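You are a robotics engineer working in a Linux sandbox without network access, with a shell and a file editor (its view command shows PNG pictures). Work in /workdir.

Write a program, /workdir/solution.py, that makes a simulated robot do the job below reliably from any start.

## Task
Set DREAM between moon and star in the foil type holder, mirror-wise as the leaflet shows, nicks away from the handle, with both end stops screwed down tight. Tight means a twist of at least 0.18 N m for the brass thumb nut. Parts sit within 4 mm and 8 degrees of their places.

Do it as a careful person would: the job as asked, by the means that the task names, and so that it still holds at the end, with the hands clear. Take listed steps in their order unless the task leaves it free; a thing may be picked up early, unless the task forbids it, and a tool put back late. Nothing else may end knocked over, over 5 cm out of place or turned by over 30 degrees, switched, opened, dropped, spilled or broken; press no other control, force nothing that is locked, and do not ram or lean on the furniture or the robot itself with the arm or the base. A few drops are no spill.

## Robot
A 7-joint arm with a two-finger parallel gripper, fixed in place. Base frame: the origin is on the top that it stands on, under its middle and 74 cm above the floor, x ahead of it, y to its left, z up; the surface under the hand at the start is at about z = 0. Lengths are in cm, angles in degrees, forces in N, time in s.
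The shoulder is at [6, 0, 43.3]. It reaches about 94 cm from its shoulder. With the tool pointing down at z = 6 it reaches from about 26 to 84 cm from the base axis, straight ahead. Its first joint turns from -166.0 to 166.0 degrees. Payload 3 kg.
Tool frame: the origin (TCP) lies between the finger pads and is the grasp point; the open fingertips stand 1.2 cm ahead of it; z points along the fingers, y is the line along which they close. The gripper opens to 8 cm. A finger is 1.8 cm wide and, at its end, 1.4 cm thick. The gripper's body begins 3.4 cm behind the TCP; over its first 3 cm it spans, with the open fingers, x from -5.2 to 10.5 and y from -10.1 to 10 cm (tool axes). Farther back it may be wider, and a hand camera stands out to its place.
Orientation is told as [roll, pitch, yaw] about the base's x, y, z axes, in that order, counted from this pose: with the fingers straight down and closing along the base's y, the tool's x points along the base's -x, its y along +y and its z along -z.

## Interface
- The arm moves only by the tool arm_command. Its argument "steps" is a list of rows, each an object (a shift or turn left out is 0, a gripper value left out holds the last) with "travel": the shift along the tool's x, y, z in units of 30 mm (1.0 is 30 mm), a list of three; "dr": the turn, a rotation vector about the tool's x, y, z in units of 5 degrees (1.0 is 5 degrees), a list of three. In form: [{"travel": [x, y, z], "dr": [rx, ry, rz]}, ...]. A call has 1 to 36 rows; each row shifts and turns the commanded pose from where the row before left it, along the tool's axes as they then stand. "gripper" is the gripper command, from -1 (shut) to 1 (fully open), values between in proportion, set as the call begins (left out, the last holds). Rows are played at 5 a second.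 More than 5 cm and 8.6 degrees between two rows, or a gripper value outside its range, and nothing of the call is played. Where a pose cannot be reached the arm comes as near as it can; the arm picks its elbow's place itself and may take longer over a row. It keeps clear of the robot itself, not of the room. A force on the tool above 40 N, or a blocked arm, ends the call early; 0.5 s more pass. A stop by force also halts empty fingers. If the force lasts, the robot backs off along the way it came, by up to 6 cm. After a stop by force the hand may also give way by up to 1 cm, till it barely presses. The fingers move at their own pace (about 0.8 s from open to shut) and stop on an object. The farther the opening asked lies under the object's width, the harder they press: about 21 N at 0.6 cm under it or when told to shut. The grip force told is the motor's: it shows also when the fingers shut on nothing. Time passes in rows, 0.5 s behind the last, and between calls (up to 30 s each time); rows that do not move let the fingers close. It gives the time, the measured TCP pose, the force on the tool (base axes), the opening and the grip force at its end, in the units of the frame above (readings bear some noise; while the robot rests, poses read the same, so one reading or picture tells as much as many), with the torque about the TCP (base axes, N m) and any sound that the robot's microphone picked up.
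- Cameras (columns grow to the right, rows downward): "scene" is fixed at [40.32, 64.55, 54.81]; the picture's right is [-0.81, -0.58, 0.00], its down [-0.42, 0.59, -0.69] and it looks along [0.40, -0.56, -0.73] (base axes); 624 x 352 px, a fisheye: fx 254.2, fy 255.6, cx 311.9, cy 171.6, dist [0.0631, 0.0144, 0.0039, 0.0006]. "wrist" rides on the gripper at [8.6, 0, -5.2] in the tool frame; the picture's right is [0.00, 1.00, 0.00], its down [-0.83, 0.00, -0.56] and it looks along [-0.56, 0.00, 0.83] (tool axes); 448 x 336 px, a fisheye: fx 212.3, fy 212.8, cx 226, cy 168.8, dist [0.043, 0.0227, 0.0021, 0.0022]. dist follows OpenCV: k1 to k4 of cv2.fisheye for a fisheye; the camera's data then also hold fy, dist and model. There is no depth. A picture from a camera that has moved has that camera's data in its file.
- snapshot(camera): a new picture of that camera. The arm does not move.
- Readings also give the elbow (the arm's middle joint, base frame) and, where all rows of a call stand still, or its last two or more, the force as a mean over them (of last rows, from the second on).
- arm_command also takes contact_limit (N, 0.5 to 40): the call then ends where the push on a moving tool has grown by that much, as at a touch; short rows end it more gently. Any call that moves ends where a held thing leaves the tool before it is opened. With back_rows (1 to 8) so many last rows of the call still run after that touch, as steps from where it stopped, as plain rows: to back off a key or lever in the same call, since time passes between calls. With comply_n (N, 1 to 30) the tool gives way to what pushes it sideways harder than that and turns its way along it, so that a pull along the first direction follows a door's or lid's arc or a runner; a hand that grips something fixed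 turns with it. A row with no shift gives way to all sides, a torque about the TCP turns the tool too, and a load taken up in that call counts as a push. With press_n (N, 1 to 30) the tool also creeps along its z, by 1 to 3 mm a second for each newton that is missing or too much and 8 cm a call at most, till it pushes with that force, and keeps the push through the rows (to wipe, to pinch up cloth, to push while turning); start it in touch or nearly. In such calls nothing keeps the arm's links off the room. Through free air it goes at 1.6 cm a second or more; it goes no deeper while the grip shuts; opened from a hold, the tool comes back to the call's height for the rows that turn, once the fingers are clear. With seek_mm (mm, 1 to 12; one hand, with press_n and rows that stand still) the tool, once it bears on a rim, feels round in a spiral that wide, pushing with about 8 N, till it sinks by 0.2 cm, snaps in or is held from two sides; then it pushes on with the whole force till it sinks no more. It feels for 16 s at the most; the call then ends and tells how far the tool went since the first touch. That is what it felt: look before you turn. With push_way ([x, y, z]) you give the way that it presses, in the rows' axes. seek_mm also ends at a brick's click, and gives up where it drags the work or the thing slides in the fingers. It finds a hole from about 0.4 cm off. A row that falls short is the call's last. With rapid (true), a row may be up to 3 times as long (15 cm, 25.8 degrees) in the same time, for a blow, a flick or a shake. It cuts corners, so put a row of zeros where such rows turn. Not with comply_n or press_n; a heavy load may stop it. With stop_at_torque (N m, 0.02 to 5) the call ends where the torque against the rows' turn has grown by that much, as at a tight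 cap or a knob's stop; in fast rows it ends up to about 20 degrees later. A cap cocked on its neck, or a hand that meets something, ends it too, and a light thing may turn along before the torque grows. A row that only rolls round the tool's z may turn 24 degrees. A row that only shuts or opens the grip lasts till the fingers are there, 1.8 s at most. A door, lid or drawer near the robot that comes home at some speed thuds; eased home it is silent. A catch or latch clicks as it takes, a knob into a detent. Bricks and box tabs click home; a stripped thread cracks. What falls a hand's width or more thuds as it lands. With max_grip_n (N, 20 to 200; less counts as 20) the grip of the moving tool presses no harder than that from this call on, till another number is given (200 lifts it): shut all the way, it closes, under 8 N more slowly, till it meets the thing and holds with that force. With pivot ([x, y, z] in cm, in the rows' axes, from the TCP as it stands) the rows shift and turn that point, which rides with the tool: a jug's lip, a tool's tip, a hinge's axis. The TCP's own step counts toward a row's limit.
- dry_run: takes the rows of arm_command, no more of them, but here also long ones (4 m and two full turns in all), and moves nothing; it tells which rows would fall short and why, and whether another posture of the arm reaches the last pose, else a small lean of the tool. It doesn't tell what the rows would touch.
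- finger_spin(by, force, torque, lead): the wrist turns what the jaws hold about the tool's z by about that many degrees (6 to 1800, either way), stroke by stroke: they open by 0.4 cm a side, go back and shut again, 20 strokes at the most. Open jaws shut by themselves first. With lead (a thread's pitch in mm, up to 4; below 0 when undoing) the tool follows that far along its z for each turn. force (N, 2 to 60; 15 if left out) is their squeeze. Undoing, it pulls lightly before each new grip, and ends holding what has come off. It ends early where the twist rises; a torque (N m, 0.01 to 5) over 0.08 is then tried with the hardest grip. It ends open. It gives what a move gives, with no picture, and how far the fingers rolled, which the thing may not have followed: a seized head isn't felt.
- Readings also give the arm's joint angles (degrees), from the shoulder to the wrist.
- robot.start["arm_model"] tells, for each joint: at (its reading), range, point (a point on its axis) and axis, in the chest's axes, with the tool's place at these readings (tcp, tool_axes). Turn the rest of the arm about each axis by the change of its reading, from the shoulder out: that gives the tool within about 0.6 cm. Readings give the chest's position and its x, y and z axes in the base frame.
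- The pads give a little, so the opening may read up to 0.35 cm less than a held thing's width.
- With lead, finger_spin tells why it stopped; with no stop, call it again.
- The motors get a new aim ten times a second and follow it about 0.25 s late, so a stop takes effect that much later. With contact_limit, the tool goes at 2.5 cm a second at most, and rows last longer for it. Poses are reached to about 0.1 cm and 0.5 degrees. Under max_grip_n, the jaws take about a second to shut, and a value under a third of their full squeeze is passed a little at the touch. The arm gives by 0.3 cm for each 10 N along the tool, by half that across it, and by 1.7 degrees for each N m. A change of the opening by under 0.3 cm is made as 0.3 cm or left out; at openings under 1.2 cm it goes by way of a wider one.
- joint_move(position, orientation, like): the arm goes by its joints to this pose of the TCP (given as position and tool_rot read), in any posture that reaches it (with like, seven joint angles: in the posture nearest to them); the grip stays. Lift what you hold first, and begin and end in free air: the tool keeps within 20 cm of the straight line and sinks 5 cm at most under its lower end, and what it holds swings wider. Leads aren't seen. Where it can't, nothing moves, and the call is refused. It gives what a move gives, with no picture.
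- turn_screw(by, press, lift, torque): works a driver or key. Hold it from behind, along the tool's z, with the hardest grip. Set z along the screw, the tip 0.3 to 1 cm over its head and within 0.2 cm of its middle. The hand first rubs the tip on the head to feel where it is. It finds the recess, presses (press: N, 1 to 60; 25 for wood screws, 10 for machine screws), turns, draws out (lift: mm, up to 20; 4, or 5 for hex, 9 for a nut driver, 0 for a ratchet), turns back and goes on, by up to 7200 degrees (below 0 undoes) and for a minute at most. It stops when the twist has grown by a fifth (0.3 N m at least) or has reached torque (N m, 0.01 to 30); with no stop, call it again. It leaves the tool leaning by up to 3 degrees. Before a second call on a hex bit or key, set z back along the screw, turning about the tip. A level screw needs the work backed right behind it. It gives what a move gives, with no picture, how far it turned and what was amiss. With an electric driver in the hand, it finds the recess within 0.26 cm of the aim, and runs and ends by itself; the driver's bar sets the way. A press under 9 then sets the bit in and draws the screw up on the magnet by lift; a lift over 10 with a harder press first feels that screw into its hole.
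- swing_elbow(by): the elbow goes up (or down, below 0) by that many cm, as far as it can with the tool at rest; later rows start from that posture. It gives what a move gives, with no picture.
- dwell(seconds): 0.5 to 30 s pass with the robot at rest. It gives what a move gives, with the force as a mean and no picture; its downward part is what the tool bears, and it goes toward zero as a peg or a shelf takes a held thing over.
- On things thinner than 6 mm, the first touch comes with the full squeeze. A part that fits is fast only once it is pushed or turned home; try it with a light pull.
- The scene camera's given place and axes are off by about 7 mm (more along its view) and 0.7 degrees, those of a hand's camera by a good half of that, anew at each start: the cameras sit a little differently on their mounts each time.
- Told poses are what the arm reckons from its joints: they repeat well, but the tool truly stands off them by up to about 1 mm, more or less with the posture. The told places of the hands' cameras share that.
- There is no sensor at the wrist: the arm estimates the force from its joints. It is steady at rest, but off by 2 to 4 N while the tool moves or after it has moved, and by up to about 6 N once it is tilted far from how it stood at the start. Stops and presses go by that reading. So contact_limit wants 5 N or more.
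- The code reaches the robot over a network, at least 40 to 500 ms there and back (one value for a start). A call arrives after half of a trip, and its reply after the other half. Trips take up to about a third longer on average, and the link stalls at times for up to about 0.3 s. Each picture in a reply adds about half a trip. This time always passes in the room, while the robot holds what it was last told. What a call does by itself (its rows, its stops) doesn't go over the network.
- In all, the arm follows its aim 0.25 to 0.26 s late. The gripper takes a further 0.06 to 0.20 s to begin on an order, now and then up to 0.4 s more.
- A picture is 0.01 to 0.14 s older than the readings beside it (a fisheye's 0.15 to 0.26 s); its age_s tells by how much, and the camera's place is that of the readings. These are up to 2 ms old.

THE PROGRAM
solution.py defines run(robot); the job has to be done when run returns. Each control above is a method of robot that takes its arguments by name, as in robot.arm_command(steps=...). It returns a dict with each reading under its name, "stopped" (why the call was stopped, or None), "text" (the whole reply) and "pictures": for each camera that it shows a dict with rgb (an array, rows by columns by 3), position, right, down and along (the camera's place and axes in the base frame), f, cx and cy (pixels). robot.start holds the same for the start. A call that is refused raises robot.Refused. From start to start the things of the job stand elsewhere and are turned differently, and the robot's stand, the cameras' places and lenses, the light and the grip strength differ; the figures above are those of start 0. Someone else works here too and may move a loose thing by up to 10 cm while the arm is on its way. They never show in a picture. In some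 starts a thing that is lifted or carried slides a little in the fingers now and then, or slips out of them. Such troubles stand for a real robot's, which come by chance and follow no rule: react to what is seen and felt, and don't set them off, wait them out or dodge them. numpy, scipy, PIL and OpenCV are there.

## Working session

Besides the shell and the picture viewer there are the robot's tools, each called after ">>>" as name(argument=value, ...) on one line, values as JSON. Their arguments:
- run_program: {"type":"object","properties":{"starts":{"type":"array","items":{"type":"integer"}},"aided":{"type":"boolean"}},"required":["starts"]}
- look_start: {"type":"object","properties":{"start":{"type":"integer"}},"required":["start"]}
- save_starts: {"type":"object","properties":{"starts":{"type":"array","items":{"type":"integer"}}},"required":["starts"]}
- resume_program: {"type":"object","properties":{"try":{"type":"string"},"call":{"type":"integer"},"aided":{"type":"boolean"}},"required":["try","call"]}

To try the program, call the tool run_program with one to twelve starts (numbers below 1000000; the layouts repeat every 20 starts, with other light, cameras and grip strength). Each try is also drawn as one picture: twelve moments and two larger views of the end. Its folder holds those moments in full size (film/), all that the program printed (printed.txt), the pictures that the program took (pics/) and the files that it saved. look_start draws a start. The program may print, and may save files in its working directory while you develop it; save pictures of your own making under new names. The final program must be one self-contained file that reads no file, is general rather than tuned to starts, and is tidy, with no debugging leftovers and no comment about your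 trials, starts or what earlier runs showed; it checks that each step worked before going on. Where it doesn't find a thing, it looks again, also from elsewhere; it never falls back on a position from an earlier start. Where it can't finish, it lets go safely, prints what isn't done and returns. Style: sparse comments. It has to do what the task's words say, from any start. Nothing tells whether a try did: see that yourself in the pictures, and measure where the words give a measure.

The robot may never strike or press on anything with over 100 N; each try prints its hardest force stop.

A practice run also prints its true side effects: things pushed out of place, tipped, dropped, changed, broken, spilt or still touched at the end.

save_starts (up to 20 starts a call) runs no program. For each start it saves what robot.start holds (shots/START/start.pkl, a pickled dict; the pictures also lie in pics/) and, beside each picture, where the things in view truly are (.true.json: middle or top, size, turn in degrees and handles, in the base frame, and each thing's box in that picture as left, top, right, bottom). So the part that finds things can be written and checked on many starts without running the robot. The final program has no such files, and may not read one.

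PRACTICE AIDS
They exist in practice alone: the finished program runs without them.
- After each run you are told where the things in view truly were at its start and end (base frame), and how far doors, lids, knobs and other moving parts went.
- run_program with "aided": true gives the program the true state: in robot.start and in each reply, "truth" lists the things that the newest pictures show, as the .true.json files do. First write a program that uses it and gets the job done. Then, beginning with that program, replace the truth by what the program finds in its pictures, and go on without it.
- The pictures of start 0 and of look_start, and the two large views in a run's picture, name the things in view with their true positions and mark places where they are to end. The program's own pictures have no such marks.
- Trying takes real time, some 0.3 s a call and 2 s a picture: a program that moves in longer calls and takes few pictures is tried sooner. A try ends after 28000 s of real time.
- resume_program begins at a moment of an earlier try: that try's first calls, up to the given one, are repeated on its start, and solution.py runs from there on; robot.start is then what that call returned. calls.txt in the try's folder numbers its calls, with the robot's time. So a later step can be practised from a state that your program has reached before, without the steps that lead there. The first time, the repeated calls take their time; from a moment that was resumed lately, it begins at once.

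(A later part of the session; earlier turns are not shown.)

```bash
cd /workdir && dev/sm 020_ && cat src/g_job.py
```

```text
020_start103 drag@55x2 stop@128 B0.8@152 stop@175 nut@270x2 down@381x6 star@498 down@508 !arm stopped on its way (stopped in row 8: held thing left tool@528 M@586 A@616 down@626 E@662 down@680 moon@718 D@750 down@760 B1.9@790 B2.0@795 B1.9@802 R@816 LINE@822 drag@824 LINE@845
020_start104 drag@49 stop@105 B1.4@132 stop@148 !nut could not be reached@158 POSTURE@160 B0.5@194 nut@314x2 down@455 star@491 down@502 M@540 A@570 E@600 moon@640 D@671 down@681 R@712 LINE@718 drag@720 LINE@742
020_start115 drag@59 FORCE40@64x2 drag@76 FORCE40@82 drag@93 B0.6@132 B0.7@139 stop@162x2 nut@333 down@343 nut@462 star@494 down@505 M@543 A@575 E@607 moon@647 D@679 down@697 R@734 LINE@740 drag@742 LINE@763
020_start116 drag@64 stop@117 B1.4@142 stop@158 B0.7@182 nut@440 down@450 B0.7@480 B0.8@487 nut@598 down@608 star@646 down@657 M@695 A@727 E@758 moon@790 D@819 down@837 R@872 LINE@878 drag@880 LINE@901
020_start117 stop@91 B1.4@117 stop@133 nut@262x2 down@391 star@449 down@459 M@497 A@529 down@540 E@578 moon@617 dry@622 D@648 down@658 R@694 LINE@700
020_start118 stop@106x2 nut@331 down@341 nut@520 down@530 star@567 down@578 M@616 A@648 E@680 moon@720 D@752 down@770 R@807 LINE@813
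020_start119 dry@46x3 POSTURE@50 dry@52x3 drag@68x2 stop@139x2 down@189 nut@296x2 star@420 M@452 A@484 E@516 moon@544 D@576 !R did not come up@584 !arm stopped on its way (stopped in row 22: held thing left too@609 !arm stopped on its way (stopped in row 6: held thing left tool@647 down@681x2 R@734 LINE@740 drag@742 LINE@763
# ---------------------------------------------------------------- looking with the hand camera

SHOWN = np.array([0.5, 0.5, 0.1, 0.1, 0.1, 5])


class Looker:
    def __init__(self, robot):
        self.robot, self.arm, self.scene = robot, Arm(robot), Scene()
        self.held = self.grasp = None
        self.missed = []

    def room(self, *without):
        beyond = [box((-150, 150), (12, 80), (0, 30)).moved(t.T) for t in self.scene.all("leaflet")]
        return STAND + [TABLE] + beyond + self.scene.solids(self.held, *without)

    def snap(self):
        picture = self.robot.snapshot(camera="wrist")["pictures"]["wrist"]
        view = View(picture, self.arm.T, self.arm.opening, self.scene.lens)
        view.scene = {t: t.solids for t in self.scene.things if t is not self.held}
        if self.held:
            view.load = self.held.solids_at(view.tool @ inv(self.grasp.T))
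        if self.scene.holder:
            self.scene.mark_odd(view)
        return view

    def go(self, T, onward=()):
        load = apply(inv(self.grasp.T), self.held.shape.skin) if self.held else None
        return self.arm.travel(T, self.room(), load, onward)

    def look_at(self, target, distance, earlier=(), slope=15):
        solids, tries = self.room(), 0
        screens = STAND + [s for t in self.scene.all("leaflet") for s in t.solids]
        for T in viewpoints(target, distance, self.arm.T, earlier, slope):
            eye = (T @ MOUNT)[:3, 3]
            if tries < 6 and not any(s.hides(eye, target[None], 0.8)[0] for s in screens) \
                    and clearance(apply(T, np.vstack([HAND_POINTS, finger_points(8)])), solids) > 1.8:
                if self.go(T):
                    return self.snap()
                tries += 1
        return None

    def two_looks(self, target, distance):
        views = []
        for _ in range(2):
            view = self.look_at(target, distance, views)
            views += [view] if view else []
        return views

    def pair_of_views(self):
        """A view from here and, where there is room, one from straight above the point under the fingers."""
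        here, views = self.arm.aim, [self.snap()]
        for back in (7, 4):
            aside = shifted(here, -back * unit(here[:3, 0] * (1, 1, 0)) + Z * 0.5)
            if hand_room(aside, self.arm.opening, self.room()) > 0.6 and not self.arm.hindrance([aside, here]):
                self.arm.move(aside, rest=2)
                views.append(self.snap())
                self.arm.move(here)
                break
        return views

    def survey(self):
        arm = self.arm
        if not self.held:
            arm.grip(8)
        if not self.scene.things:
            arm.move(shifted(arm.T, Z * max(38 - arm.T[2, 3], 0)))
        solids = self.room() if self.scene.things else STAND + [box((-200, 200), (-200, 200), (0, 30))]
        inner = [(b, 34, 38, roll, 0) for b, roll in ((0, 0), (30, 0), (60, 0), (90, 0), (112, -25))]
        outer = [(b, 55, 35, 0, 18) for b in (105, 75, 45, 25, 8)]
        views = []
        for *state, lean in inner + outer:
            if arm.travel(from_polar(np.r_[state, 0, 0]) @ pose(R=turn(Y * lean)), solids):
                views.append(self.snap())
        if not views:
            raise Trouble("the arm cannot look round")
        self.scene.take_in(views)

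    def look_round(self, place):
        if views := self.two_looks(np.r_[place[:2], 1.0], 28):
            self.scene.take_in(views)

    def inspect(self, part):
        earlier = [v for v in part.views if norm(v.eye - part.place) < 27]
        view = self.look_at(part.place, 14 if earlier else 17, earlier, 42 if earlier else 18)
        part.looks += 1 if view else 3
        for other in self.scene.things[:] if view else []:
            if norm(view.eye - other.place) < 27 and view.sees(other.place[None] + Z)[0]:
                other.views.append(view)
                if other.kind in ("brass", "black"):
                    self.scene.identify(other)

    def inspect_all(self):
        while unknown := [p for p in self.scene.all("brass", "black") if p.looks < 5]:
            bearing = polar(self.arm.T)[0]
            self.inspect(min(unknown, key=lambda p: abs(polar(p.T)[0] - bearing)))

    def get_bearings(self):
        scene = self.scene
        if not scene.holder:
            self.survey()
        if not scene.holder:
            raise Trouble("the holder is not to be seen")
        for board in scene.all("board"):
            P = apply(board.T, lattice(10, 10, 2).reshape(-1, 3) + Z * 2)
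            steep = [v.sees(P) & (unit(v.eye - P)[:, 2] > 0.65) for v in board.views]
            if np.any(steep, 0).mean() < 0.8:
                self.look_round(board.place)
        self.inspect_all()
        scene.holder.views += self.two_looks(scene.holder.place, 19)
        known = [t for t in scene.things if t.kind not in ("brass", "black", "leaflet")]
        for view in {v for t in known for v in t.views}:
            view.scene = {t: t.solids for t in scene.things}
        adjust(scene.lens, known)
        LOG('mount', offset(scene.lens.fix, np.eye(4)), self.arm.reply['time_s'])  #D
        for t in scene.things: LOG('  thing', t.kind, t.T)  #D

    def find(self, kind, near):
        """The loose part of that kind that lies nearest; looks round first if one has gone missing or none is known."""
        scene = self.scene
        searches = [lambda place=place: self.look_round(place) for place in self.missed] or [lambda: None]
        searches += [self.survey] + [lambda t=t: self.look_round(t.place) for t in scene.all("holder", "board")]
        self.missed = []
        for search in searches:
            search()
            self.inspect_all()
            loose = [p for p in scene.all(kind) if p.seat is None]
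            if loose:
                return min(loose, key=lambda p: norm(p.place - near))
        raise Trouble(f"the {kind} is not to be found")

    def lose(self, part, why):
        if part in self.scene.things:
            self.scene.things.remove(part)
        self.missed = [part.place, *self.missed[:1]]
        return Trouble(f"the {part.kind} {why}")

    def measure_holder(self, views):
        """Measures the holder as the arm sees it in its present posture; False if it is not where it was."""
        scene, holder = self.scene, self.scene.holder
        level = flat(*holder.place[:2], 0, heading(holder.T[:3, 0]))
        T, found = fit(holder.shape, holder.T, views, SHOWN, (8, 5, 3, 2, 2), scene.solids(holder, self.held), level)
        LOG('  holder', found, offset(T, holder.T), T)  #D
        if found < 0.35 or apart(T, holder.T)[0] > 0.7:
            return False
        scene.put(holder, T)
        return True

    def view_holder(self):
        """Two fresh views of the holder, which is searched for if it has moved."""
        for search in (lambda: None, lambda: self.look_round(self.scene.holder.place), self.survey):
            search()
            views = self.two_looks(self.scene.holder.place + Z * FLOOR, 19)
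            if self.measure_holder(views):
                return views
        raise Trouble("the holder is not to be found")


# ---------------------------------------------------------------- taking up and setting down

class Handler(Looker):
    def __init__(self, robot):
        super().__init__(robot)
        self.misread = np.eye(4)

    def fits_seat(self, part, grasp, seat, margin=-0.1):
        """Whether the part can be put on its seat with this grasp."""
        if seat is None or grasp.skew or grasp.down[2] > -0.5 or abs(grasp.lean) > (0 if part.kind == "nut" else 28):
            return False
        if part.kind == "nut":
            return grasp.T[2, 3] < 1.4 and angle(grasp.T[:3, 2], -Z) < 6
        tool = self.scene.holder.T @ seat @ grasp.T
        neighbours = [s for p in self.scene.seated for s in p.solids]
        return (abs(grasp.closing[1]) > 0.5 and strain(tool) < 0.9 - margin
                and all(hand_room(shifted(tool, Z * up), grasp.width + 0.8, self.room(part)) > margin for up in (0, 2, 4))
                and clearance(apply(tool, finger_points(grasp.width - 1.2)), neighbours) > -0.3)

    def plans(self, part, seat, *without):
        """Grasps with their opening and way in; those that bring the part nearest to its seat come first."""
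        solids, options = self.room(part, *without), []
        for grasp in grasps(part):
            tool = part.T @ grasp.T
            room = hand_room(tool, grasp.width + 0.8, solids) if strain(tool) < 1 else 0
            for rest, release in itertools.islice(rests(part.kind, grasp), int(room > 0.1)):
                direct = self.fits_seat(part, grasp, seat, 0.17)
                cost = grasp.cost + strain(tool) + effort(self.arm.T, tool) / 3 + 12 * max(0.3 - room, 0)
                if direct and part.kind == "stop":
                    cost -= 0.7 * grasp.T[0, 0]
                grasp.gains = direct or rest[2, 2] > part.T[2, 2] + 0.5
                cost += apart(pose(R=rest), release)[1] / 4 + 4 * (not direct) + 20 * (1 - rest[2, 2])
                options.append((cost, grasp))
        for _, grasp in sorted(options, key=lambda o: o[0]):
            way = way_in(part, part.T, grasp, solids, 0.25) or way_in(part, part.T, grasp, solids, 0.1)
            if way:
                yield grasp, *way

    def take(self, part, seat=None):
        arm = self.arm
        for grasp, opening, way in itertools.islice(self.plans(part, seat), 14):
            tool = part.T @ grasp.T
            if self.go(shifted(tool, way * HOVER), [tool]):
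                break
        else:
            if seat is not None:
                self.clear_round(part)
            raise Trouble(f"the {part.kind} is out of the hand's reach")
        LOG('take', part.kind, part.T, 'close', grasp.closing, 'lean', grasp.lean, grasp.T[:3, 3], opening)  #D
        arm.grip(opening)
        before = part.T
        views = self.pair_of_views() if self.fits_seat(part, grasp, seat) else [self.snap()]
        if views[0].sees(apply(part.T, part.shape.skin)).mean() < 0.7:
            hover = arm.aim
            views = self.two_looks(part.place, 17) or views
            if not self.go(hover, [tool]):
                raise Trouble(f"the {part.kind} is out of the hand's reach")
        if not self.scene.confirm(part, views, SHOWN * (1, 1, len(views) - 0.7, 1, 1, 1)):
            raise self.lose(part, "is no longer where it was")
        if part.kind == "nut":
            part.T = part.T @ flat(0, 0, 0, heading(part.T[:3, :3].T @ before[:3, 0]))
        tool = part.T @ grasp.T
        if apart(before, part.T)[0] > 0.8 or hand_room(tool, opening, self.room(part)) < -0.1:
            raise Trouble(f"the {part.kind} has shifted")
        if not arm.follow([shifted(tool, way * 3), tool], contact_limit=9):
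            arm.move(shifted(tool, way * HOVER))
            raise self.lose(part, "could not be reached")
        arm.grip(0, rest=2)
        at = inv(part.T) @ arm.T
        grasp.T = pose(at[:3, 3] + grasp.closing * (grasp.closing @ (grasp.T - at)[:3, 3]), grasp.T[:3, :3])
        if not (1.4 if grasp.skew else grasp.width - 0.5) < arm.opening < grasp.width + 0.3:
            arm.grip(opening)
            arm.move(shifted(tool, way * HOVER))
            raise self.lose(part, "is not between the fingers")
        self.held, self.grasp, self.misread = part, grasp, np.eye(4)
        LOG('  grip', arm.opening, arm.reply['grip_force'])  #D
        seen = self.seen_grasp(self.snap())
        if seen is not None and (np.array(apart(inv(seen), inv(grasp.T))) < (0.45, 4 if grasp.skew else 10)).all():
            self.misread = grasp.T @ inv(seen)
        if not arm.follow([shifted(arm.aim, Z * 0.25), shifted(tool, way * HOVER)], step=1.5):
            raise Trouble(f"the {part.kind} did not come up")

    def clear_round(self, part):
        """Sets aside a neighbour that is still to be fitted and keeps the hand from the part."""
        for other in sorted(self.movable(), key=lambda p: norm(p.place - part.place)):
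            if other is not part and norm(other.place - part.place) < 12 and next(self.plans(other, None), None) \
                    and next(self.plans(part, None, other), None):
                self.take(other)
                return self.set_down()

    def movable(self):
        return [p for p in self.scene.all(*LINE, "nut", "stop") if p.seat is None]

    def riders(self):
        return [p for p in self.scene.parts if self.scene.holder.solids[0].distance(np.r_[p.place[:2], 0.4]) < 0]

    def seen_grasp(self, view):
        """The grasp as the view shows it, or None if the part is not to be made out."""
        frame = np.kron(np.eye(2), view.tool[:3, :3])
        prior = frame / np.square((0.6, 0.05, 0.6, 1, 12, 20 if self.grasp.skew else 1)) @ frame.T
        before, view = view.tool @ inv(self.grasp.T) @ self.misread, copy.copy(view)
        view.load = []
        T, found = max((fit(self.held.shape, before, [view], prior, reach) for reach in ((4, 3, 2, 2), (14, 10, 7, 4, 3, 2))),
                       key=lambda result: result[1])
        LOG('  hold', found, offset(inv(view.tool) @ T @ inv(self.misread), inv(self.grasp.T)))  #D
        return self.misread @ inv(T) @ view.tool if found > 0.35 else None

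    def check_hold(self, view):
        """Takes note of any slide of the part in the fingers; False if it cannot be measured."""
        seen = self.seen_grasp(view)
< truncated lines 276-432 >
...flat(x, y, 0, yaw) for x, y, yaw in moves]

        def cost(H):
            far, wide = apart(holder.T, H)
            behind = max(heading(p - SHOULDER) for p in apply(H, [X * STUD_X, X * -STUD_X])) - 100
            return far + wide / 4 + max(behind, 0) / 3 + 4 * (clearance(apply(H, rim), loose, 1.0) < 0.7)

        return (H for H in sorted(goals, key=cost) if workable(H, solids, 0.8))

    def make_room(self):
        """Slides the holder away from the robot's stand where that leaves the hand no room."""
        holder = self.scene.holder
        for _ in range(5):
            if workable(holder.T, self.room(holder, *self.scene.parts), -0.4 if self.fitted else 0):
                return
            self.move_holder(self.working_places())

    def put_holder_back(self):
        holder, middle = self.scene.holder, pose(Y * 3.9)
        for _ in range(5):
            if self.home is None or (np.array(apart(holder.T @ middle, self.home @ middle)) < (3.5, 15)).all():
                return
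            self.move_holder([between(holder.T, self.home, share) for share in (1, 0.9, 0.8, 0.7, 0.6, 0.5)])
        raise Trouble("the holder does not slide back")

    # ---- fitting the parts

    def bring_over(self, seat):
        """Carries the held part over its seat and measures both there; gives the views, or None if the grasp will not do."""
        tool = self.scene.holder.T @ seat @ self.grasp.T
        if not self.go(shifted(tool, Z * 3.8), [tool]):
            return None
        views = self.pair_of_views()
        self.require_hold()
        if not self.measure_holder(views):
            self.view_holder()
            raise Trouble("the holder has moved")
        return views if self.check_hold(views[-1]) and self.fits_seat(self.held, self.grasp, seat) else None

    def require_hold(self):
        if self.arm.opening < 1.0 or self.arm.dropped:
            raise Trouble(f"the {self.held.kind} slipped out of the fingers")

    def lower(self, seat, height, trials, push=6):
        """Lowers the held part from a height to its seat, trying shifts in turn where it is held up."""
        arm, H = self.arm, self.scene.holder.T
        for x, y in trials:
            tool = H @ shifted(seat, (x, y, 0.05)) @ self.grasp.T
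            over = shifted(tool, Z * height)
            if not arm.settle(over):
                break
            arm.move(shifted(arm.aim, Z * -height), step=0.25, contact_limit=push)
            self.require_hold()
            if arm.T[2, 3] < tool[2, 3] + 0.2 + height / 12:
                return True
            LOG('BLOCKED', x, y, offset(arm.T, tool))  #D
            arm.move(shifted(arm.aim, Z * (over[2, 3] + 0.3 - arm.aim[2, 3])), rest=2)
            self.require_hold()
            if not self.check_hold(self.snap()):
                break
        arm.move(shifted(arm.aim, Z * 1.5))
        return False

    def set_stop(self, part, seat):
        """Threads the stop on its stud, then draws it outward so that it passes the end of the block."""
        arm = self.arm
        if not (self.bring_over(seat) and self.lower(shifted(seat, Z * (FLOOR - PLATE_TOP + 0.15)), 0.95, ROUND_STUD)):
            return False
        down, outward = shifted(arm.aim, Z * (PLATE_TOP - FLOOR - 0.15)), (self.scene.holder.T @ seat)[:3, 0]
        down[2, 3] = (self.scene.holder.T @ seat @ self.grasp.T)[2, 3] + 0.05
        for draw in (0.08, 0.17, 0, 0.26):
            arm.move(shifted(down, outward * draw + Z * 1.6))
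            arm.move(shifted(down, outward * draw), step=0.25, contact_limit=12)
            if arm.T[2, 3] < down[2, 3] + 0.4:
                self.let_go()
                self.press_stop(part, seat)
                return True
            LOG('BLOCKED', draw, 0, offset(arm.T, down))  #D
        arm.move(shifted(down, Z * HOVER), step=1)
        return False

    def upright_at(self, place, part):
        """The upright tool at a place, rolled as little as its room there allows."""
        roll = np.clip(polar(self.arm.T)[3], *roll_range(place, self.room(part)))
        return from_polar(np.r_[polar(pose(place, TOOL_DOWN))[:3], roll, 0, 0])

    def press_stop(self, part, seat):
        """Presses the foot down on both sides of the stud, where it may have canted."""
        arm = self.arm
        tool = self.upright_at(apply(self.scene.holder.T @ seat, (HOLE_X, 0, FOOT - 0.1)), part)
        if self.go(shifted(tool, Z * HOVER), [tool]):
            arm.grip(1.4)
            arm.move(shifted(tool, Z * 2.5))
            arm.move(shifted(tool, Z * -0.1), step=0.3, contact_limit=20)
            LOG('  press', offset(arm.T, tool), arm.force)  #D
            arm.move(shifted(tool, Z * HOVER))
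            arm.grip(4)

    def set_type(self, part, seat):
        arm, scene = self.arm, self.scene
        if not (views := self.bring_over(seat)):
            return False
        x, half = seat[0, 3], FACES[part.kind][0] / 2
        low, high, beside = -LINE_END + half, LINE_END - half, []
        for other in [p for p in self.fitted.values() if p.kind in FACES]:
            if abs(other.seat[0, 3] - x) < 3:
                beside.append(other)
                if scene.confirm(other, views, SHOWN):
                    other.seat = inv(scene.holder.T) @ other.T
            at, reach = other.seat[0, 3], half + FACES[other.kind][0] / 2
            low, high = (max(low, at + reach), high) if at < x else (low, min(high, at - reach))
        play = min(0.6, (high - low) / 2)
        entry = min(max(x, low + play), high - play)
        LOG('  slot', low, high, entry)  #D
        trials = [(0, 0), (0.15, 0), (-0.15, 0), (0, 0.2), (0, -0.2), (0.3, 0), (-0.3, 0)]
        if not self.lower(shifted(seat, X * (entry - x)), 2.6, trials, 12):
            for other in beside if play < 0.1 else []:
                self.unseat(other)
            return False
        if part.kind != "R":
            way = x + 0.05 * np.sign(x) - (inv(scene.holder.T) @ arm.T @ inv(self.grasp.T))[0, 3]
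            arm.move(shifted(arm.aim, scene.holder.T[:3, 0] * way), step=0.15, rest=1, contact_limit=16)
        self.require_hold()
        self.let_go()
        return True

    def stroke(self, axis, span, pace, **options):
        """Turns the hand with the thread about a stud; gives whether the twist stopped it."""
        start = inv(axis) @ self.arm.aim
        turns = np.linspace(0, span, int(np.ceil(abs(span) / pace)) + 1)[1:]
        self.arm.follow([axis @ flat(0, 0, -a / 360 * PITCH, -a) @ start for a in turns], **options)
        return "torque" in (self.arm.stopped or "")

    def set_nut(self, part, seat):
        arm, holder = self.arm, self.scene.holder
        low, high = roll_range(apply(holder.T @ seat, Z * 0.75), self.room())
        seat = seat @ flat(0, 0, 0, polar(holder.T @ seat @ self.grasp.T)[3] - (3 * low + high) / 4)
        if not (self.bring_over(seat) and self.lower(shifted(seat, Z * (THREAD - 0.1)), 1.1, ROUND_STUD)):
            return False
        self.stroke(pose((arm.aim @ inv(self.grasp.T))[:3, 3]), 0.7 * (high - low), 7.5, stop_at_torque=TIGHT)
        part.T, self.held = arm.T @ inv(self.grasp.T), None
        self.screw_down(part, seat)
        return True

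    def nut_height(self, part, axis, expected):
        """How far above its seat the nut is seen on the stud."""
        view = self.snap()
        T, found = max((fit(part.shape, shifted(axis, Z * z), [view], (0.06, 0.06, 0.3, 0.5, 0.5, 1), (4, 3, 2))
                        for z in expected + np.arange(-0.4, 0.5, 0.2)), key=lambda result: result[1])
        LOG('  nut', found, offset(T, axis), axis[:3, 3])  #D
        return T[2, 3] - axis[2, 3] if found > 0.3 else expected

    def screw_down(self, part, seat):
        """Runs a nut down its stud stroke by stroke, until it is seen on its seat and slow strokes meet the full twist."""
        arm = self.arm
        axis = pose(np.r_[part.place[:2], (self.scene.holder.T @ seat)[2, 3]])
        low, high = roll_range(apply(axis, Z * 0.75), self.room(part))
        height, stops, felt = part.place[2] - axis[2, 3], 0, True

        def upright(z, roll):
            return from_polar(np.r_[polar(axis @ pose(R=TOOL_DOWN))[:2], z, roll, 0, 0])

        def follow_stud():
            across = arm.T[:3, 1] * (1, 1, 0)
            axis[:3, 3] += 0.7 * across * (across @ (arm.T - axis)[:3, 3])

        for _ in range(int(2 * 360 * THREAD / PITCH / max(high - low, 60)) + 16):
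            arm.grip(3.6)
            z, roll = polar(arm.aim)[2:4]
            start = max(low, min(roll, high - 60)) if stops else low
            arm.follow([upright(z, r) for r in np.linspace(roll, start, int(abs(roll - start) / 7.9) + 2)[1:]], rest=2)
            arm.drop_offset()
            height = max(self.nut_height(part, axis, height), 0)
            if stops > 2 and height < 0.35:
                break
            arm.move(upright(axis[2, 3] + height + 0.8, start))
            arm.grip(0)
            if not (felt := 2.2 < arm.opening < 2.9):
                break
            follow_stud()
            twist = min(TIGHT, 0.0095 * arm.reply["grip_force"])
            if stops > 2:
                self.stroke(axis, low - start, 7.5)
                stops = 0
            elif stops:
                stops = stops + 1 if self.stroke(axis, min(45, high - start), 2, stop_at_torque=twist) else 0
            else:
                stops = int(self.stroke(axis, high - start, 7.5, stop_at_torque=0.85 * twist))
            LOG('  stroke', stops, polar(arm.T)[3] - start, twist, arm.reply['torque'][2])  #D
            follow_stud()
            height -= (polar(arm.T)[3] - start) / 360 * PITCH
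        arm.grip(3.6)
        arm.move(shifted(arm.aim, Z * HOVER), step=1.5, rest=2)
        part.T = shifted(axis, Z * max(height, 0))
        if not felt:
            raise self.lose(part, "is not on its stud")
        if stops < 3 or height >= 0.35:
            raise Trouble("the nut does not come tight")

    def go_on_screwing(self, part, seat):
        arm = self.arm
        tool = self.upright_at(np.r_[(self.scene.holder.T @ seat)[:2, 3], part.place[2] + 0.8], part)
        if not self.go(shifted(tool, Z * HOVER), [tool]):
            raise Trouble("the nut is out of the hand's reach")
        arm.grip(3.8)
        if not arm.move(tool, contact_limit=9):
            arm.move(shifted(tool, Z * HOVER))
            raise self.lose(part, "could not be reached")
        self.screw_down(part, seat)

    def unseat(self, part):
        part.seat = None
        self.fitted = {step: p for step, p in self.fitted.items() if p is not part}

    def sits(self, part, seat, views, within):
        """Whether the views show the part on its seat; a part that they do not show is forgotten."""
        if not self.scene.confirm(part, views, SHOWN):
            self.lose(part, "is not on its seat")
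            return False
        error = offset(inv(self.scene.holder.T) @ part.T, seat)
        LOG('SITS', part.kind, error, self.arm.reply['time_s'])  #D
        return norm(error[:2]) < within and abs(error[2]) < 0.3 and norm(error[3:]) < 6

    def fit_part(self, step):
        kind, seat = self.steps[step]
        if not self.held:
            self.make_room()
        part = self.held or self.find(kind, (self.scene.holder.T @ seat)[:3, 3])
        above = offset(part.T, self.scene.holder.T @ seat)[:3]
        if not self.held and kind == "nut" and norm(above[:2]) < 0.5 and above[2] < THREAD + 0.3:
            self.go_on_screwing(part, seat)
        else:
            if not self.held:
                self.take(part, seat)
            setter = {"stop": self.set_stop, "nut": self.set_nut}.get(kind, self.set_type)
            if not (self.fits_seat(part, self.grasp, seat) and setter(part, seat)):
                return self.set_down(seat)
        views = self.pair_of_views()
        if not self.measure_holder(views):
            views = self.view_holder()
        part.T = self.scene.holder.T @ seat
        LOG(*(['SITS nut'] if kind == 'nut' else ['  -']))  #D
        if kind == "nut" or self.sits(part, seat, views, 0.38):
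            part.seat = inv(self.scene.holder.T) @ part.T
            self.fitted[step] = part

    def check_line(self):
        views = self.view_holder()
        for step, part in list(self.fitted.items()):
            if part.kind in FACES and not self.sits(part, self.steps[step][1], views, 0.35):
                self.unseat(part)
        return not self.left()

    def left(self):
        return [step for step in range(len(self.steps)) if step not in self.fitted]

    def recover(self):
        """After a failed step: gives up a part that is no longer in the fingers."""
        arm = self.arm
        if self.held:
            arm.follow([], rest=3)
            if arm.dropped or arm.opening < 1.0:
                part, self.held = self.held, None
                part.T = arm.T
                self.lose(part, "slipped out")
                arm.grip(3.6)
                arm.move(shifted(arm.T, Z * max(10 - arm.T[2, 3], 0)), step=1.5)

    def persist(self, action, tries, done=None):
        """Repeats an action until it goes through, or until done() where that is given."""
        reason = "it did not work"
        for _ in range(tries):
            try:
                action()
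                if done is None or done():
                    return
            except (Trouble, self.robot.Refused) as trouble:
                LOG('TROUBLE', trouble)  #D
                reason = trouble
                self.recover()
        raise Trouble(reason)

    def work(self):
        self.persist(self.get_bearings, 4)
        for _ in range(3 * len(self.steps)):
            if self.left():
                step = self.left()[0]
                self.persist(lambda: self.fit_part(step), 12, lambda: self.left()[:1] != [step] and not self.held)
                continue
            self.persist(self.check_line, 3)
            if not self.left():
                before = self.scene.holder.T
                self.persist(self.put_holder_back, 3)
                if self.scene.holder.T is before:
                    return
        raise Trouble("the type does not stay in its places")

    def withdraw(self):
        """Sets down whatever is still in the fingers and lifts the hand clear."""
        arm = self.arm
        if self.held:
            try:
                self.set_down()
            except (Trouble, self.robot.Refused):
                self.recover()
        if self.held:
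            arm.move(shifted(arm.T, Z * -arm.T[2, 3]), step=1.0, contact_limit=7)
            self.let_go()
        arm.move(shifted(arm.T, Z * max(16 - arm.T[2, 3], 0)), contact_limit=15)


def run(robot):
    robot = Spy(robot)  #D
    job = Job(robot)
    try:
        job.work()
    except Trouble as trouble:
        left = ", ".join(job.steps[step][0] for step in job.left()) or "the last check and the holder's return"
        print(f"Not done: {left} ({trouble}).")
    job.withdraw()
```

```bash
cd /workdir && sed -n 266,428p src/g_job.py
```

```text
        """Takes note of any slide of the part in the fingers; False if it cannot be measured."""
        seen = self.seen_grasp(view)
        noise = (0.15, 4) if self.held.kind in FACES else (0.1, 1.5)
        if seen is not None and (np.array(apart(inv(seen), inv(self.grasp.T))) > noise).any():
            self.grasp.T = seen
        return seen is not None

    def let_go(self, way=Z, play=0.9):
        arm, part = self.arm, self.held
        part.T = arm.T @ inv(self.grasp.T)
        arm.grip(min(self.grasp.width + play, 8))
        self.held = None
        arm.move(shifted(arm.aim, way * HOVER), step=1.5, rest=2)

    def free_spots(self, taken=()):
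        """Roomy places on the bench, inside the ring of things that are known to stand on it."""
        holder = self.scene.holder
        P = apply(holder.T, lattice(36, 26, 2).reshape(-1, 3)) * (1, 1, 0)
        standing = np.vstack([STAND[1].surface(20)] + [apply(t.T, t.shape.skin) for t in self.scene.things])
        ring = cv2.convexHull(np.float32(standing[standing[:, 2] < 1, :2]))
        inside = np.array([cv2.pointPolygonTest(ring, (x, y), True) for x, y, _ in P])
        room = np.min([s.distance(P + Z * z) for s in [*self.room(), *taken] if s is not TABLE for z in (0.5, 8)], 0)
        radius = norm((P - SHOULDER)[:, :2], axis=1)
        merit = (np.minimum(room, 12) + np.minimum(inside, 5) - 0.15 * norm(P - holder.place, axis=1)
                 - 0.5 * np.maximum(np.abs(radius - 47) - 9, 0))
        merit[(room < 5) | (inside < 2)] = -np.inf
        for _ in range(3):
            if np.isfinite(merit.max()):
                spot = P[merit.argmax()]
                merit[norm(P - spot, axis=1) < 9] = -np.inf
                yield spot

    def landings(self, part, grasp, seat, taken):
        """Ways to set a grasped part on the bench: its pose at the release and at rest, the opening and the way out."""
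        solids, options, idle = self.room(part), [], []
        for (rest, release), (rank, spot), yaw in itertools.product(
                rests(part.kind, grasp), enumerate(self.free_spots(taken)), range(0, 360, 20)):
            T = flat(*spot, yaw) @ release
            tool = T @ grasp.T
            cost = 9 * (1 - rest[2, 2]) + rank + effort(self.arm.T, tool) + 2 * strain(tool) + abs(polar(tool)[4]) / 40
            options.append((cost, T, resting(part.kind, *spot[:2], turn(Z * yaw) @ rest, 0)))
        for _, T, lying in sorted(options, key=lambda o: o[0]):
            if way := way_in(part, T, grasp, solids, 0.1):
                onward = itertools.islice(self.plans(Thing(part.kind, lying), seat, part), 1)
                if seat is None or len(idle) > 15 or any(plan[0].gains for plan in onward):
                    yield T, lying, *way
                else:
                    idle.append((T, lying, *way))
        yield from idle

    def set_down(self, seat=None, taken=()):
        """Puts the held part on a free spot, as upright as the grasp allows, to take it anew."""
        arm, part, grasp = self.arm, self.held, self.grasp
        for T, lying, opening, way in itertools.islice(self.landings(part, grasp, seat, taken), 10):
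            if self.go(shifted(T @ grasp.T, way * HOVER), [T @ grasp.T]):
                break
        else:
            raise Trouble(f"there is no place to set the {part.kind} down")
        LOG('set down', T)  #D
        tool = T @ grasp.T
        self.check_hold(self.snap())
        T = tool @ inv(grasp.T)
        tool = resting(part.kind, *T[:2, 3], T[:3, :3], 0.03) @ grasp.T
        arm.move(shifted(tool, way * 1.5))
        arm.move(tool, step=0.3, contact_limit=7)
        self.let_go(way, opening - grasp.width)
        part.T, part.slack = pose(np.r_[part.place[:2], lying[2, 3]], lying[:3, :3]), FLAT
        if grasp.skew or not self.scene.confirm(part, [self.snap()], FLAT):
            self.lose(part, "has to be looked at anew")

    def drag_holder(self, goal):
        """Slides the holder over the bench in short hops, held by its block with part of its weight taken."""
        arm, holder = self.arm, self.scene.holder
        solids = self.room(holder, *self.riders())
        holds = [flat(x, 0, 2.5, yaw) @ pose(R=TOOL_DOWN) for x in (2, -2, 4.5, -4.5) for yaw in (0, 180)]
        for hold in sorted(holds, key=lambda G: abs(G[0, 3]) + effort(arm.T, holder.T @ G) - apart(holder.T @ G, goal @ G)[0]):
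            path = [between(holder.T, goal, share) @ hold for share in np.linspace(0, 1, 6)]
            if all(hand_room(T, 6.2, solids) > 0.3 and strain(T) < 0.9 for T in path) and self.go(shifted(path[0], Z * HOVER), path):
                break
        else:
            return False
        LOG('drag', holder.T, goal)  #D
        arm.grip(6.2)
        if self.measure_holder([self.snap()]) and arm.move(shifted(holder.T @ hold, Z * HOVER)) \
                and arm.move(holder.T @ hold, contact_limit=9):
            arm.grip(0)
            hops = int(max(np.divide(apart(holder.T, goal), (6.5, 25)))) + 1 if abs(arm.opening - 5) < 0.5 else 0
            for share in np.linspace(0, 1, hops + 1)[1:]:
                T = between(holder.T, goal, share) @ hold
                if not arm.follow([shifted(arm.aim, Z * 0.45)] * 2 + [shifted(T, Z * 0.45)] * 2 + [T], step=0.25, twist=1):
                    break
            H = arm.T @ inv(hold)
            arm.grip(6.4)
            guesses = [flat(*H[:2, 3], 0, heading(H[:3, 0]) + lag) for lag in range(-16, 17, 4)]
            self.scene.put(holder, guesses[4])
            arm.move(shifted(arm.aim, Z * (HOVER + 1)), step=1.5, rest=2)
            view = self.snap()
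            self.scene.put(holder, max((fit(holder.shape, T, [view], reach=(10, 7, 4, 2)) for T in guesses), key=lambda r: r[1])[0])
        else:
            arm.move(shifted(arm.aim, Z * (HOVER + 1)), step=1.5)
        self.view_holder()
        return True


# ---------------------------------------------------------------- the job

TIGHT = 0.33
ROUND_STUD = [(0, 0)] + [(r * np.cos(a), r * np.sin(a)) for r in (0.12, 0.22) for a in np.radians((0, 180, 60, 240, 120, 300))]


def leaflet_steps():
    """Kinds and seats in the leaflet's order. Both ends of the line are packed to their stops; the R gets the slack."""
    ends = [flat(0, 0, 0, yaw) for yaw in (0, 180)]
    steps = [("stop", end @ flat(STUD_X - HOLE_X, 0, PLATE_TOP + 1.3)) for end in ends]
    steps += [("nut", end @ flat(STUD_X, 0, PLATE_TOP + FOOT + 1.05)) for end in ends[::-1]]
    middle = 0.0
    for side, kinds in ((-1, LINE[:4]), (1, LINE[:4:-1])):
        edge = LINE_END
        for kind in kinds:
            edge -= FACES[kind][0] + 0.03
            steps.append((kind, flat(side * (edge + FACES[kind][0] / 2), 0, FLOOR + 1)))
        middle += side * edge / 2
    return steps + [("R", flat(middle, 0, FLOOR + 1))]


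class Job(Handler):
    def __init__(self, robot):
        super().__init__(robot)
        self.steps = leaflet_steps()
        self.fitted = {}
        self.home = None

    # ---- the holder's place

    def move_holder(self, goals):
        """Slides the holder to the first of the goals that it has a free way to."""
        holder, loose = self.scene.holder, self.movable()
        rim = holder.shape.skin[::9]
        fixed = [s for s in self.room(holder, *loose, *self.riders()) if s is not TABLE]
        need = min(1.0, clearance(apply(holder.T, rim), fixed) - 0.2)
        for goal in goals:
            stations = [between(holder.T, goal, share) for share in np.linspace(1, 0.1, 7)]
            if all(clearance(apply(H, rim), fixed, 1.0) >= need for H in stations):
                for part in loose:
                    if any(clearance(apply(H, rim), part.solids, 1.0) < 0.7 for H in stations):
                        self.take(part)
                        self.set_down(taken=[s for H in stations for s in holder.solids_at(H)])
                if self.home is None:
                    self.home = holder.T
                if self.drag_holder(goal):
                    return
        raise Trouble("the holder cannot be slid to where the hand has room")

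    def working_places(self):
        holder = self.scene.holder
        solids = self.room(holder, *self.scene.parts)
        rim, loose = holder.shape.skin[::9], [s for p in self.movable() for s in p.solids]
        moves = itertools.product(np.arange(-15, 15.1, 1.5), np.arange(-15, 15.1, 1.5), range(-40, 41, 10))
        goals = [holder.T @ flat(x, y, 0, yaw) for x, y, yaw in moves]

        def cost(H):
            far, wide = apart(holder.T, H)
            behind = max(heading(p - SHOULDER) for p in apply(H, [X * STUD_X, X * -STUD_X])) - 100
```

```bash
cd /workdir && cat src/d_arm.py src/f_plan.py
```

```text
# ---------------------------------------------------------------- moving the arm

def polar(T):
    """Bearing, radius and height about the shoulder, wrist roll, and the lean about two level axes."""
    d = T[:3, 3] - SHOULDER
    bearing = wrap(heading(d), POLE_BEARING - 360)
    R = turn(Z * -bearing) @ T[:3, :3]
    lean = unit(np.cross(-Z, R[:, 2])) * angle(-Z, R[:, 2])
    roll = wrap(-heading((turn(-lean) @ R @ TOOL_DOWN)[:, 0]), -225)
    return np.array([bearing, np.hypot(*d[:2]), T[2, 3], roll, lean[0], lean[1]])


def from_polar(s):
    swing = turn(Z * s[0])
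    place = SHOULDER * (1, 1, 0) + swing[:, 0] * s[1] + Z * s[2]
    return pose(place, swing @ turn((s[4], s[5], 0)) @ turn(Z * -s[3]) @ TOOL_DOWN)


def strain(T):
    """0 where the arm reaches a pose with ease, 1 and more at the end of its reach."""
    axis = T[:3, 2]
    flange = T[:3, 3] - 20.7 * axis - SHOULDER
    wrist = flange - 8.8 * unit(flange - axis * (flange @ axis))
    span = norm(wrist)
    if not 20 < span < 71.8:
        return 2.0
    slope = np.degrees(np.arcsin(-wrist[2] / span) + np.arccos((span ** 2 + 476) / (78.56 * span))) + 12.1
    bend = 90 - slope - np.degrees(np.arctan2(axis @ unit(wrist * (1, 1, 0)), -axis[2]))
    roll = abs(polar(T)[3] + 45)
    return max(0, (span - 66) / 5.2, (26 - span) / 5, (-bend - 15) / 18, (roll - 125) / 33)


def glide(states):
    """Poses along straight lines between polar states."""
    path = []
    for a, b in zip(states, states[1:]):
        d = b - a
        length = norm([np.radians(d[0]) * max(a[1], b[1]), d[1], d[2]])
        n = int(np.ceil(max(length / 3.0, (abs(d[0] - d[3]) + norm(d[4:])) / 7.5, 1e-3)))
        path += [from_polar(a + d * (i + 1) / n) for i in range(n)]
    return path


def row(A, B):
    step = inv(A) @ B
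    return {"travel": (step[:3, 3] / 3).tolist(), "dr": (turn_of(step[:3, :3]) / 5).tolist()}


def aloft(T):
    state = polar(T)
    return from_polar(np.r_[state[0], np.clip(state[1], 45, 48), 19, state[3], state[4:] / 2])


class Joints:
    def __init__(self, start):
        model = start["arm_model"]
        chest = pose(start["chest position"], np.transpose(start["chest axes"]))
        self.at, (self.low, self.high) = np.array(model["at"]), np.transpose(model["range"])
        self.points, self.axes = apply(chest, model["point"]), unit(model["axis"] @ chest[:3, :3].T)
        self.tool = chest @ pose(model["tcp"], np.transpose(model["tool_axes"]))

    def chain(self, angles):
        """The tool's pose, and a point and the direction of each joint's axis."""
        T, points, axes = np.eye(4), [], []
        for point, axis, change in zip(self.points, self.axes, angles - self.at):
            points.append(apply(T, point))
            axes.append(T[:3, :3] @ axis)
            T = T @ pose(point, turn(axis * change)) @ pose(-point)
        return T @ self.tool, np.array(points), np.array(axes)

    def solve(self, goal, angles):
        for _ in range(40):
            T, points, axes = self.chain(angles)
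            error = offset(goal, T)
            if norm(error) < 0.05:
                break
            J = np.c_[np.radians(np.cross(axes, T[:3, 3] - points)), axes]
            step = J @ np.linalg.solve(J.T @ J + 1e-3 * np.eye(6), error)
            angles = np.clip(angles + step / max(1, np.abs(step).max() / 25), self.low + 2, self.high - 2)
        return angles

    def best_posture(self, goal):
        """The joint angles for a pose that keep best clear of the joints' ends and of the pole."""
        def cost(angles):
            T, points, axes = self.chain(angles)
            forearm = np.linspace(points[3], points[5], 5)
            pole = norm((np.vstack([forearm, forearm + 8 * axes[5]]) - POLE)[:, :2], axis=1).min()
            ends = np.maximum(25 - np.minimum(angles - self.low, self.high - angles), 0)
            return 20 * norm(offset(goal, T)) + norm(ends) / 3 + max(16 - pole, 0) + abs(angles[2]) / 30 + abs(angles[4]) / 60

        bearing, roll = polar(goal)[[0, 3]]
        seeds = [(bearing - lag, 35, lag, 130, twist, 20, roll - twist) for lag in (-40, -20, 0, 20, 40) for twist in (-70, 0, 70)]
        return min((self.solve(goal, np.clip(seed, self.low, self.high)) for seed in seeds), key=cost)


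class Arm:
    def __init__(self, robot):
        self.robot, self.joints = robot, Joints(robot.start)
        self.aim, self.dropped, self.cramped = None, False, False
        self.note(robot.start, True)

    def note(self, reply, new_aim=False):
        self.reply = reply
        R = Rotation.from_euler("xyz", reply["tool_rot"], degrees=True).as_matrix() @ TOOL_DOWN
        self.T = pose(reply["position"], R)
        self.opening = reply["gripper_width"]
        self.force = np.array(reply.get("mean force", reply["contact_force"]))
        self.stopped = reply["stopped"]
        self.dropped |= "left the tool" in (self.stopped or "")
        self.cramped |= "robot's body" in (self.stopped or "") or "another posture" in reply["text"]
        self.astray = not new_aim and bool((np.array(apart(self.aim, self.T)) > (0.6, 2.5)).any())
        if new_aim or self.stopped or self.astray:
            self.aim = self.T
        return reply

    def follow(self, path, step=4.5, twist=8.0, rest=0, **options):
        """Goes through the poses; False where it was stopped or fell short."""
        rows, at = [], self.aim
        for goal in path:
            far, wide = apart(at, goal)
            n = max(1, int(np.ceil(max(far / step, wide / twist))))
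            for T in [between(at, goal, (k + 1) / n) for k in range(n)]:
                rows.append((row(at, T), T))
                at = T
        rows += [({}, at)] * rest
        for i in range(0, len(rows), 36):
            chunk = rows[i:i + 36]
            reply = self.robot.arm_command(steps=[r for r, _ in chunk], **options)
            self.aim = chunk[-1][1]
            self.note(reply)
            LOG('  mv', len(chunk), chunk[-1][1][:3, 3], self.T[:3, 3] - chunk[-1][1][:3, 3], reply['tool_rot'], 'F', self.force, 'w', self.opening, options, (self.stopped or '')[:70], 'ASTRAY' * self.astray, {k: v for k, v in EXTRA(reply).items() if not k.startswith('stop')})  #D
            if self.stopped or self.astray:
                return False
        return True

    def move(self, T, **options):
        return self.follow([T], **options)

    def drop_offset(self):
        """In free air: forgets an offset between aim and tool that a load or a stop has left."""
        if (np.array(apart(self.aim, self.T)) > (0.14, 0.7)).any():
            self.aim = self.T

    def settle(self, T):
        """Goes to a pose in free air and corrects the aim until it is met; False where something is in the way."""
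        if not self.move(T, rest=1, contact_limit=9):
            return False
        for _ in range(3):
            far, wide = apart(self.T, T)
            if far < 0.035 and wide < 0.5:
                break
            fix = turn(turn_of(T[:3, :3] @ self.T[:3, :3].T) * (0.7 if wide > 0.4 else 0))
            if not self.move(pose(self.aim[:3, 3] + (T - self.T)[:3, 3] * 0.8, fix @ self.aim[:3, :3]), rest=1, contact_limit=9):
                return False
        return True

    def grip(self, opening, rest=1):
        self.follow([], rest=rest, gripper=float(np.clip(opening / 4 - 1, -1, 1)))
        self.dropped = False

    def hindrance(self, path):
        """Why the arm could not go through the poses; empty if it can."""
        path = path[::-1][::len(path) // 36 + 1][::-1]
        try:
            reply = self.robot.dry_run(steps=[row(A, B) for A, B in zip([self.aim] + path, path)])
        except self.robot.Refused:
            return "refused"
        short = str(reply.get("would fall short") or "")
        if short: LOG('  dry', len(path), path[-1][:3, 3], short[:12], short[short.find('('):][:150])  #D
        return short

    def body(self, load):
        return np.vstack([HAND_POINTS, finger_points(self.opening)[::3]] + ([] if load is None else [load]))

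    def routes(self, start, goal, solids, load=None):
        """Ways round the robot that keep the hand and its load off the solids, shortest first."""
        body = self.body(load)
        ends = [(T, clearance(apply(T, body), solids) - 0.15) for T in (start, goal)]
        a, b = polar(start), polar(goal)
        weight = np.array([0.7, 1, 1.5, 0.12, 0.2, 0.2])
        rng = np.random.default_rng(0)
        ways = [[a, b]]
        for _ in range(160):
            height = max(a[2], b[2]) + rng.choice([0, 0, 2, 5, 10, 22])
            vias = []
            for share in np.sort(rng.choice([0, 0, 0.15, 0.5, 0.85, 1, 1], rng.integers(1, 4))):
                via = a + (b - a) * share
                via[1] += (rng.uniform(33, 46) - via[1]) * rng.choice([0, 0.5, 1])
                via[2] = min(height, 42)
                via[3] = a[3] + (b[3] - a[3]) * rng.choice([share, share, 0, 1])
                via[4:] *= rng.choice([0, 1, 1])
                vias.append(via)
            ways.append([a, *vias, b])
        ways.sort(key=lambda w: norm(np.diff(w, axis=0) * weight, axis=1).sum() + len(w))

        def free(T):
            need = min([1.5] + [room + 0.15 * norm(T[:3, 3] - E[:3, 3]) for E, room in ends])
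            return strain(T) < 1.15 and clearance(apply(T, body), solids, 1.6) >= need

        for way in ways:
            path = glide(way)
            if all(free(path[i]) for i in rng.permutation(len(path))):
                yield path

    def go_by_rows(self, goal, solids, load, onward=()):
        reasons = ""
        for path in itertools.islice(self.routes(self.aim, goal, solids, load), 0, 12, 4):
            if not (reason := self.hindrance(path + list(onward))):
                if not self.follow(path, rest=2):
                    raise Trouble(f"the arm stopped on its way ({self.stopped or 'out of reach'})")
                self.drop_offset()
                return True
            reasons += reason
        self.cramped = "at its end" in reasons or "another posture" in reasons
        return False

    def unwind(self, goal, last, solids, load):
        """Goes up, and there by the joints into the posture that suits the goal and the last pose after it."""
        angles, above = self.joints.best_posture(last), aloft(goal)
        if apart(self.joints.chain(angles)[0], last)[0] > 0.2:
            return False
        for T in [goal] + glide([polar(goal), polar(above)]):
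            angles = self.joints.solve(T, angles)
        if not self.go_by_rows(aloft(self.T), solids, load):
            self.go_by_rows(shifted(self.T, Z * 8), solids, load)
        sweep = [self.joints.chain(a)[0] for a in np.linspace(self.reply["joint angles"], angles, 30)]
        LOG('POSTURE', np.array(self.reply['joint angles']).round(), angles.round(), min(clearance(apply(T, self.body(load)), solids, 5) for T in sweep))  #D
        if min(clearance(apply(T, self.body(load)), solids, 5) for T in sweep) < 3:
            return False
        turns = Rotation.from_matrix(above[:3, :3] @ TOOL_DOWN).as_euler("xyz", degrees=True)
        try:
            self.note(self.robot.joint_move(position=above[:3, 3].tolist(), orientation=turns.tolist(), like=angles.tolist()), True)
        except self.robot.Refused as e:  #D
            LOG('  refused', e); return False  #D
        except self.robot.Refused:
            return False
        LOG('  now', np.array(self.reply['joint angles']).round(), offset(self.T, above), self.stopped)  #D
        return True

    def travel(self, goal, solids, load=None, onward=()):
        """Goes to goal by a free way from which the onward poses can be reached; False if there is none."""
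        arrived = not self.cramped and self.go_by_rows(goal, solids, load, onward)
        if not arrived and self.cramped:
            self.unwind(goal, [goal, *onward][-1], solids, load)
            arrived = self.go_by_rows(goal, solids, load, onward)
            self.cramped = False
        return arrived


# ---------------------------------------------------------------- choosing grasps and viewpoints

HOVER = 4.5
SIDES = np.vstack([np.eye(3), -np.eye(3)])


def effort(A, B):
    return norm((polar(A) - polar(B)) * (0.7, 1, 1, 0.15, 0.2, 0.2)) / 60


def hand_room(T, opening, solids):
    """Room round the hand; the fingers need less of it than the body."""
    tips = clearance(apply(T, finger_points(opening)), solids, 1.0)
    return tips if tips < 0 else min(tips, clearance(apply(T, HAND_POINTS), solids, 1.3) - 0.3)


def roll_range(place, solids):
    """The widest span of wrist rolls over which the upright hand has room at a place."""
    state, rolls = polar(pose(place, TOOL_DOWN)), np.arange(-175, 86, 10)
    runs, _ = ndimage.label([clearance(apply(from_polar(np.r_[state[:3], roll, 0, 0]), HAND_POINTS), solids, 1) > 0.8
                             for roll in rolls])
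    span = rolls[runs == 1 + np.bincount(runs, minlength=2)[1:].argmax()]
    return (span[0], span[-1]) if len(span) else (0, 0)


def workable(H, solids, spare=0.0):
    """Whether the hand can fill the holder and turn its nuts with the holder at H."""
    def handy(T):
        return clearance(apply(T, HAND_POINTS), solids, 2) > 0.8 + spare and strain(T) < 0.7 - spare / 4

    if not all(any(handy(H @ flat(x, 0, 2.5, yaw) @ pose(R=TOOL_DOWN)) for yaw in (0, 180)) for x in (-9.1, 9.1, -5, 5, 0)):
        return False
    studs = apply(H, [(-STUD_X, 0, 3.4), (STUD_X, 0, 3.4)])
    return all(strain(from_polar(np.r_[polar(pose(p, TOOL_DOWN))[:3], -45, 0, 0])) < 0.7 - spare / 4
               and np.ptp(roll_range(p, solids)) >= 80 + 25 * spare for p in studs)


class Grasp:
    """A pose of the tool in a part's frame."""

    def __init__(self, shape, hold, closing, down, lean, depth):
        approach = turn(closing * lean) @ down
        T = pose(hold - approach * depth, np.column_stack([np.cross(closing, approach), closing, approach]))
        x, y, z = apply(inv(T), shape.hull).T
        gripped = y[(np.abs(x) < 0.95) & (z < 1.2)]
        self.T = shifted(T, closing * (gripped.min() + gripped.max()) / 2)
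        self.width, self.closing, self.down, self.lean = np.ptp(gripped), closing, down, lean
        self.skew = np.abs(closing).max() < 0.99 and not shape.solids[0].round
        self.cost = abs(lean) / 25 + depth + 5 * self.skew
        self.gains = False


def grasps(part):
    up = part.T[2, :3]
    down = SIDES[np.argmin(SIDES @ up)]
    closings = [side for side in SIDES if abs(side @ down) < 0.5]
    if part.kind == "nut" and down[2]:
        closings = [turn(Z * a)[0] for a in range(0, 360, 15)]
    elif part.kind == "nut":
        down = -unit(up * (1, 1, 0))
        closings = [np.cross(down, Z), np.cross(Z, down), Z, -Z]
    elif part.kind != "stop":
        closings += [turn(down * skew) @ side for side in closings for skew in (15, 45, 75)]
    for closing in closings:
        hold, depths = np.zeros(3), (0.75, 1.2, 1.45)
        if part.kind == "nut":
            hold, depths = Z * 0.4, (0.45, 0.8, 1.2) if down[2] or closing[2] else (0.45, 0.8)
        elif part.kind == "stop":
            hold, depths = np.abs(closing) @ [(0, 0, -0.7), (-1.9, 0, -0.25), (-0.4, 0, -1)], (0.45, 0.8, 1.2)
        for lean, depth in itertools.product((0, 10, 20, 27, 34, 41, 48, 55), depths):
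            for sign in {lean, -lean}:
                yield Grasp(part.shape, hold, closing, down, sign, depth)


def way_in(part, T, grasp, solids, margin):
    """Opening and direction with which the hand gets to and from the part at T; None if there is no room."""
    tool = T @ grasp.T
    hand = apply(tool, np.vstack([HAND_POINTS, finger_points(grasp.width + 0.8)]))
    if strain(tool) > 1 or clearance(hand, part.solids_at(T), 0.4) < 0.2:
        return None
    body = apply(T, part.shape.skin)
    for play in (1.4, 0.8):
        opening = min(grasp.width + play, 8)
        if hand_room(tool, opening, solids) > margin:
            for way in (unit(Z - tool[:3, 2]), -tool[:3, 2], Z)[:3 if angle(tool[:3, 2], -Z) > 3 else 1]:
                if strain(shifted(tool, way * HOVER)) < 1.05 and all(
                        hand_room(shifted(tool, way * d), opening, solids) > margin
                        and clearance(body + way * d, solids, 0.2) > -0.1 for d in (0.7, 1.5, 3, HOVER)):
                    return opening, way
    return None


def rests(kind, grasp):
    """Turns in which a grasped part can be set down, the most upright first, each with the tilt that the hand needs."""
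    downs = [turn(grasp.closing * a) @ grasp.down for a in ((0,) if grasp.skew else (0, 90, -90))]
    downs = [d for d in downs if angle(d, grasp.T[:3, 2]) < 66 and not (kind == "stop" and max(d[0], d[2]) > 0.5)]
    for down in sorted(downs, key=lambda d: round(d[2], 2)):
        rest = np.array([np.cross(down, grasp.closing), grasp.closing, -down])
        for tip in (0, 4, -4, 8, -8, 12, -12, 16, -16):
            T = resting(kind, 0, 0, turn(Y * tip) @ rest, 0.04)
            if hand_room(T @ grasp.T, grasp.width, [TABLE]) > 0.15:
                yield rest, T
                break


def viewpoints(target, distance, tool, earlier, slope):
    """Tool poses for a look at target, the handiest first; a look from a new side counts for more."""
    options = []
    aims = [(0, -0.05, 1), (0, -0.5, 1), (0.55, -0.2, 1), (-0.55, -0.2, 1)]
    for yaw, lean, aim, far in itertools.product(range(0, 360, 20), (0, 18, 34, 50, -15), aims, (1, 1.4)):
        R = turn(Z * yaw) @ TOOL_DOWN @ turn(Y * lean)
        T = pose(target - R @ apply(MOUNT, unit(np.array(aim)) * distance * far), R)
        if strain(T) < 0.9:
            sight = (T @ MOUNT)[:3, 3] - target
            stale = sum(max(0, 1 - angle(sight, v.eye - target) / 70) for v in earlier)
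            cost = effort(tool, T) + strain(T) + abs(angle(sight, Z) - slope) / 25 + 3 * stale + norm(aim[:2]) + 3 * far
            options.append((cost, T))
    return [T for _, T in sorted(options, key=lambda o: o[0])]
```

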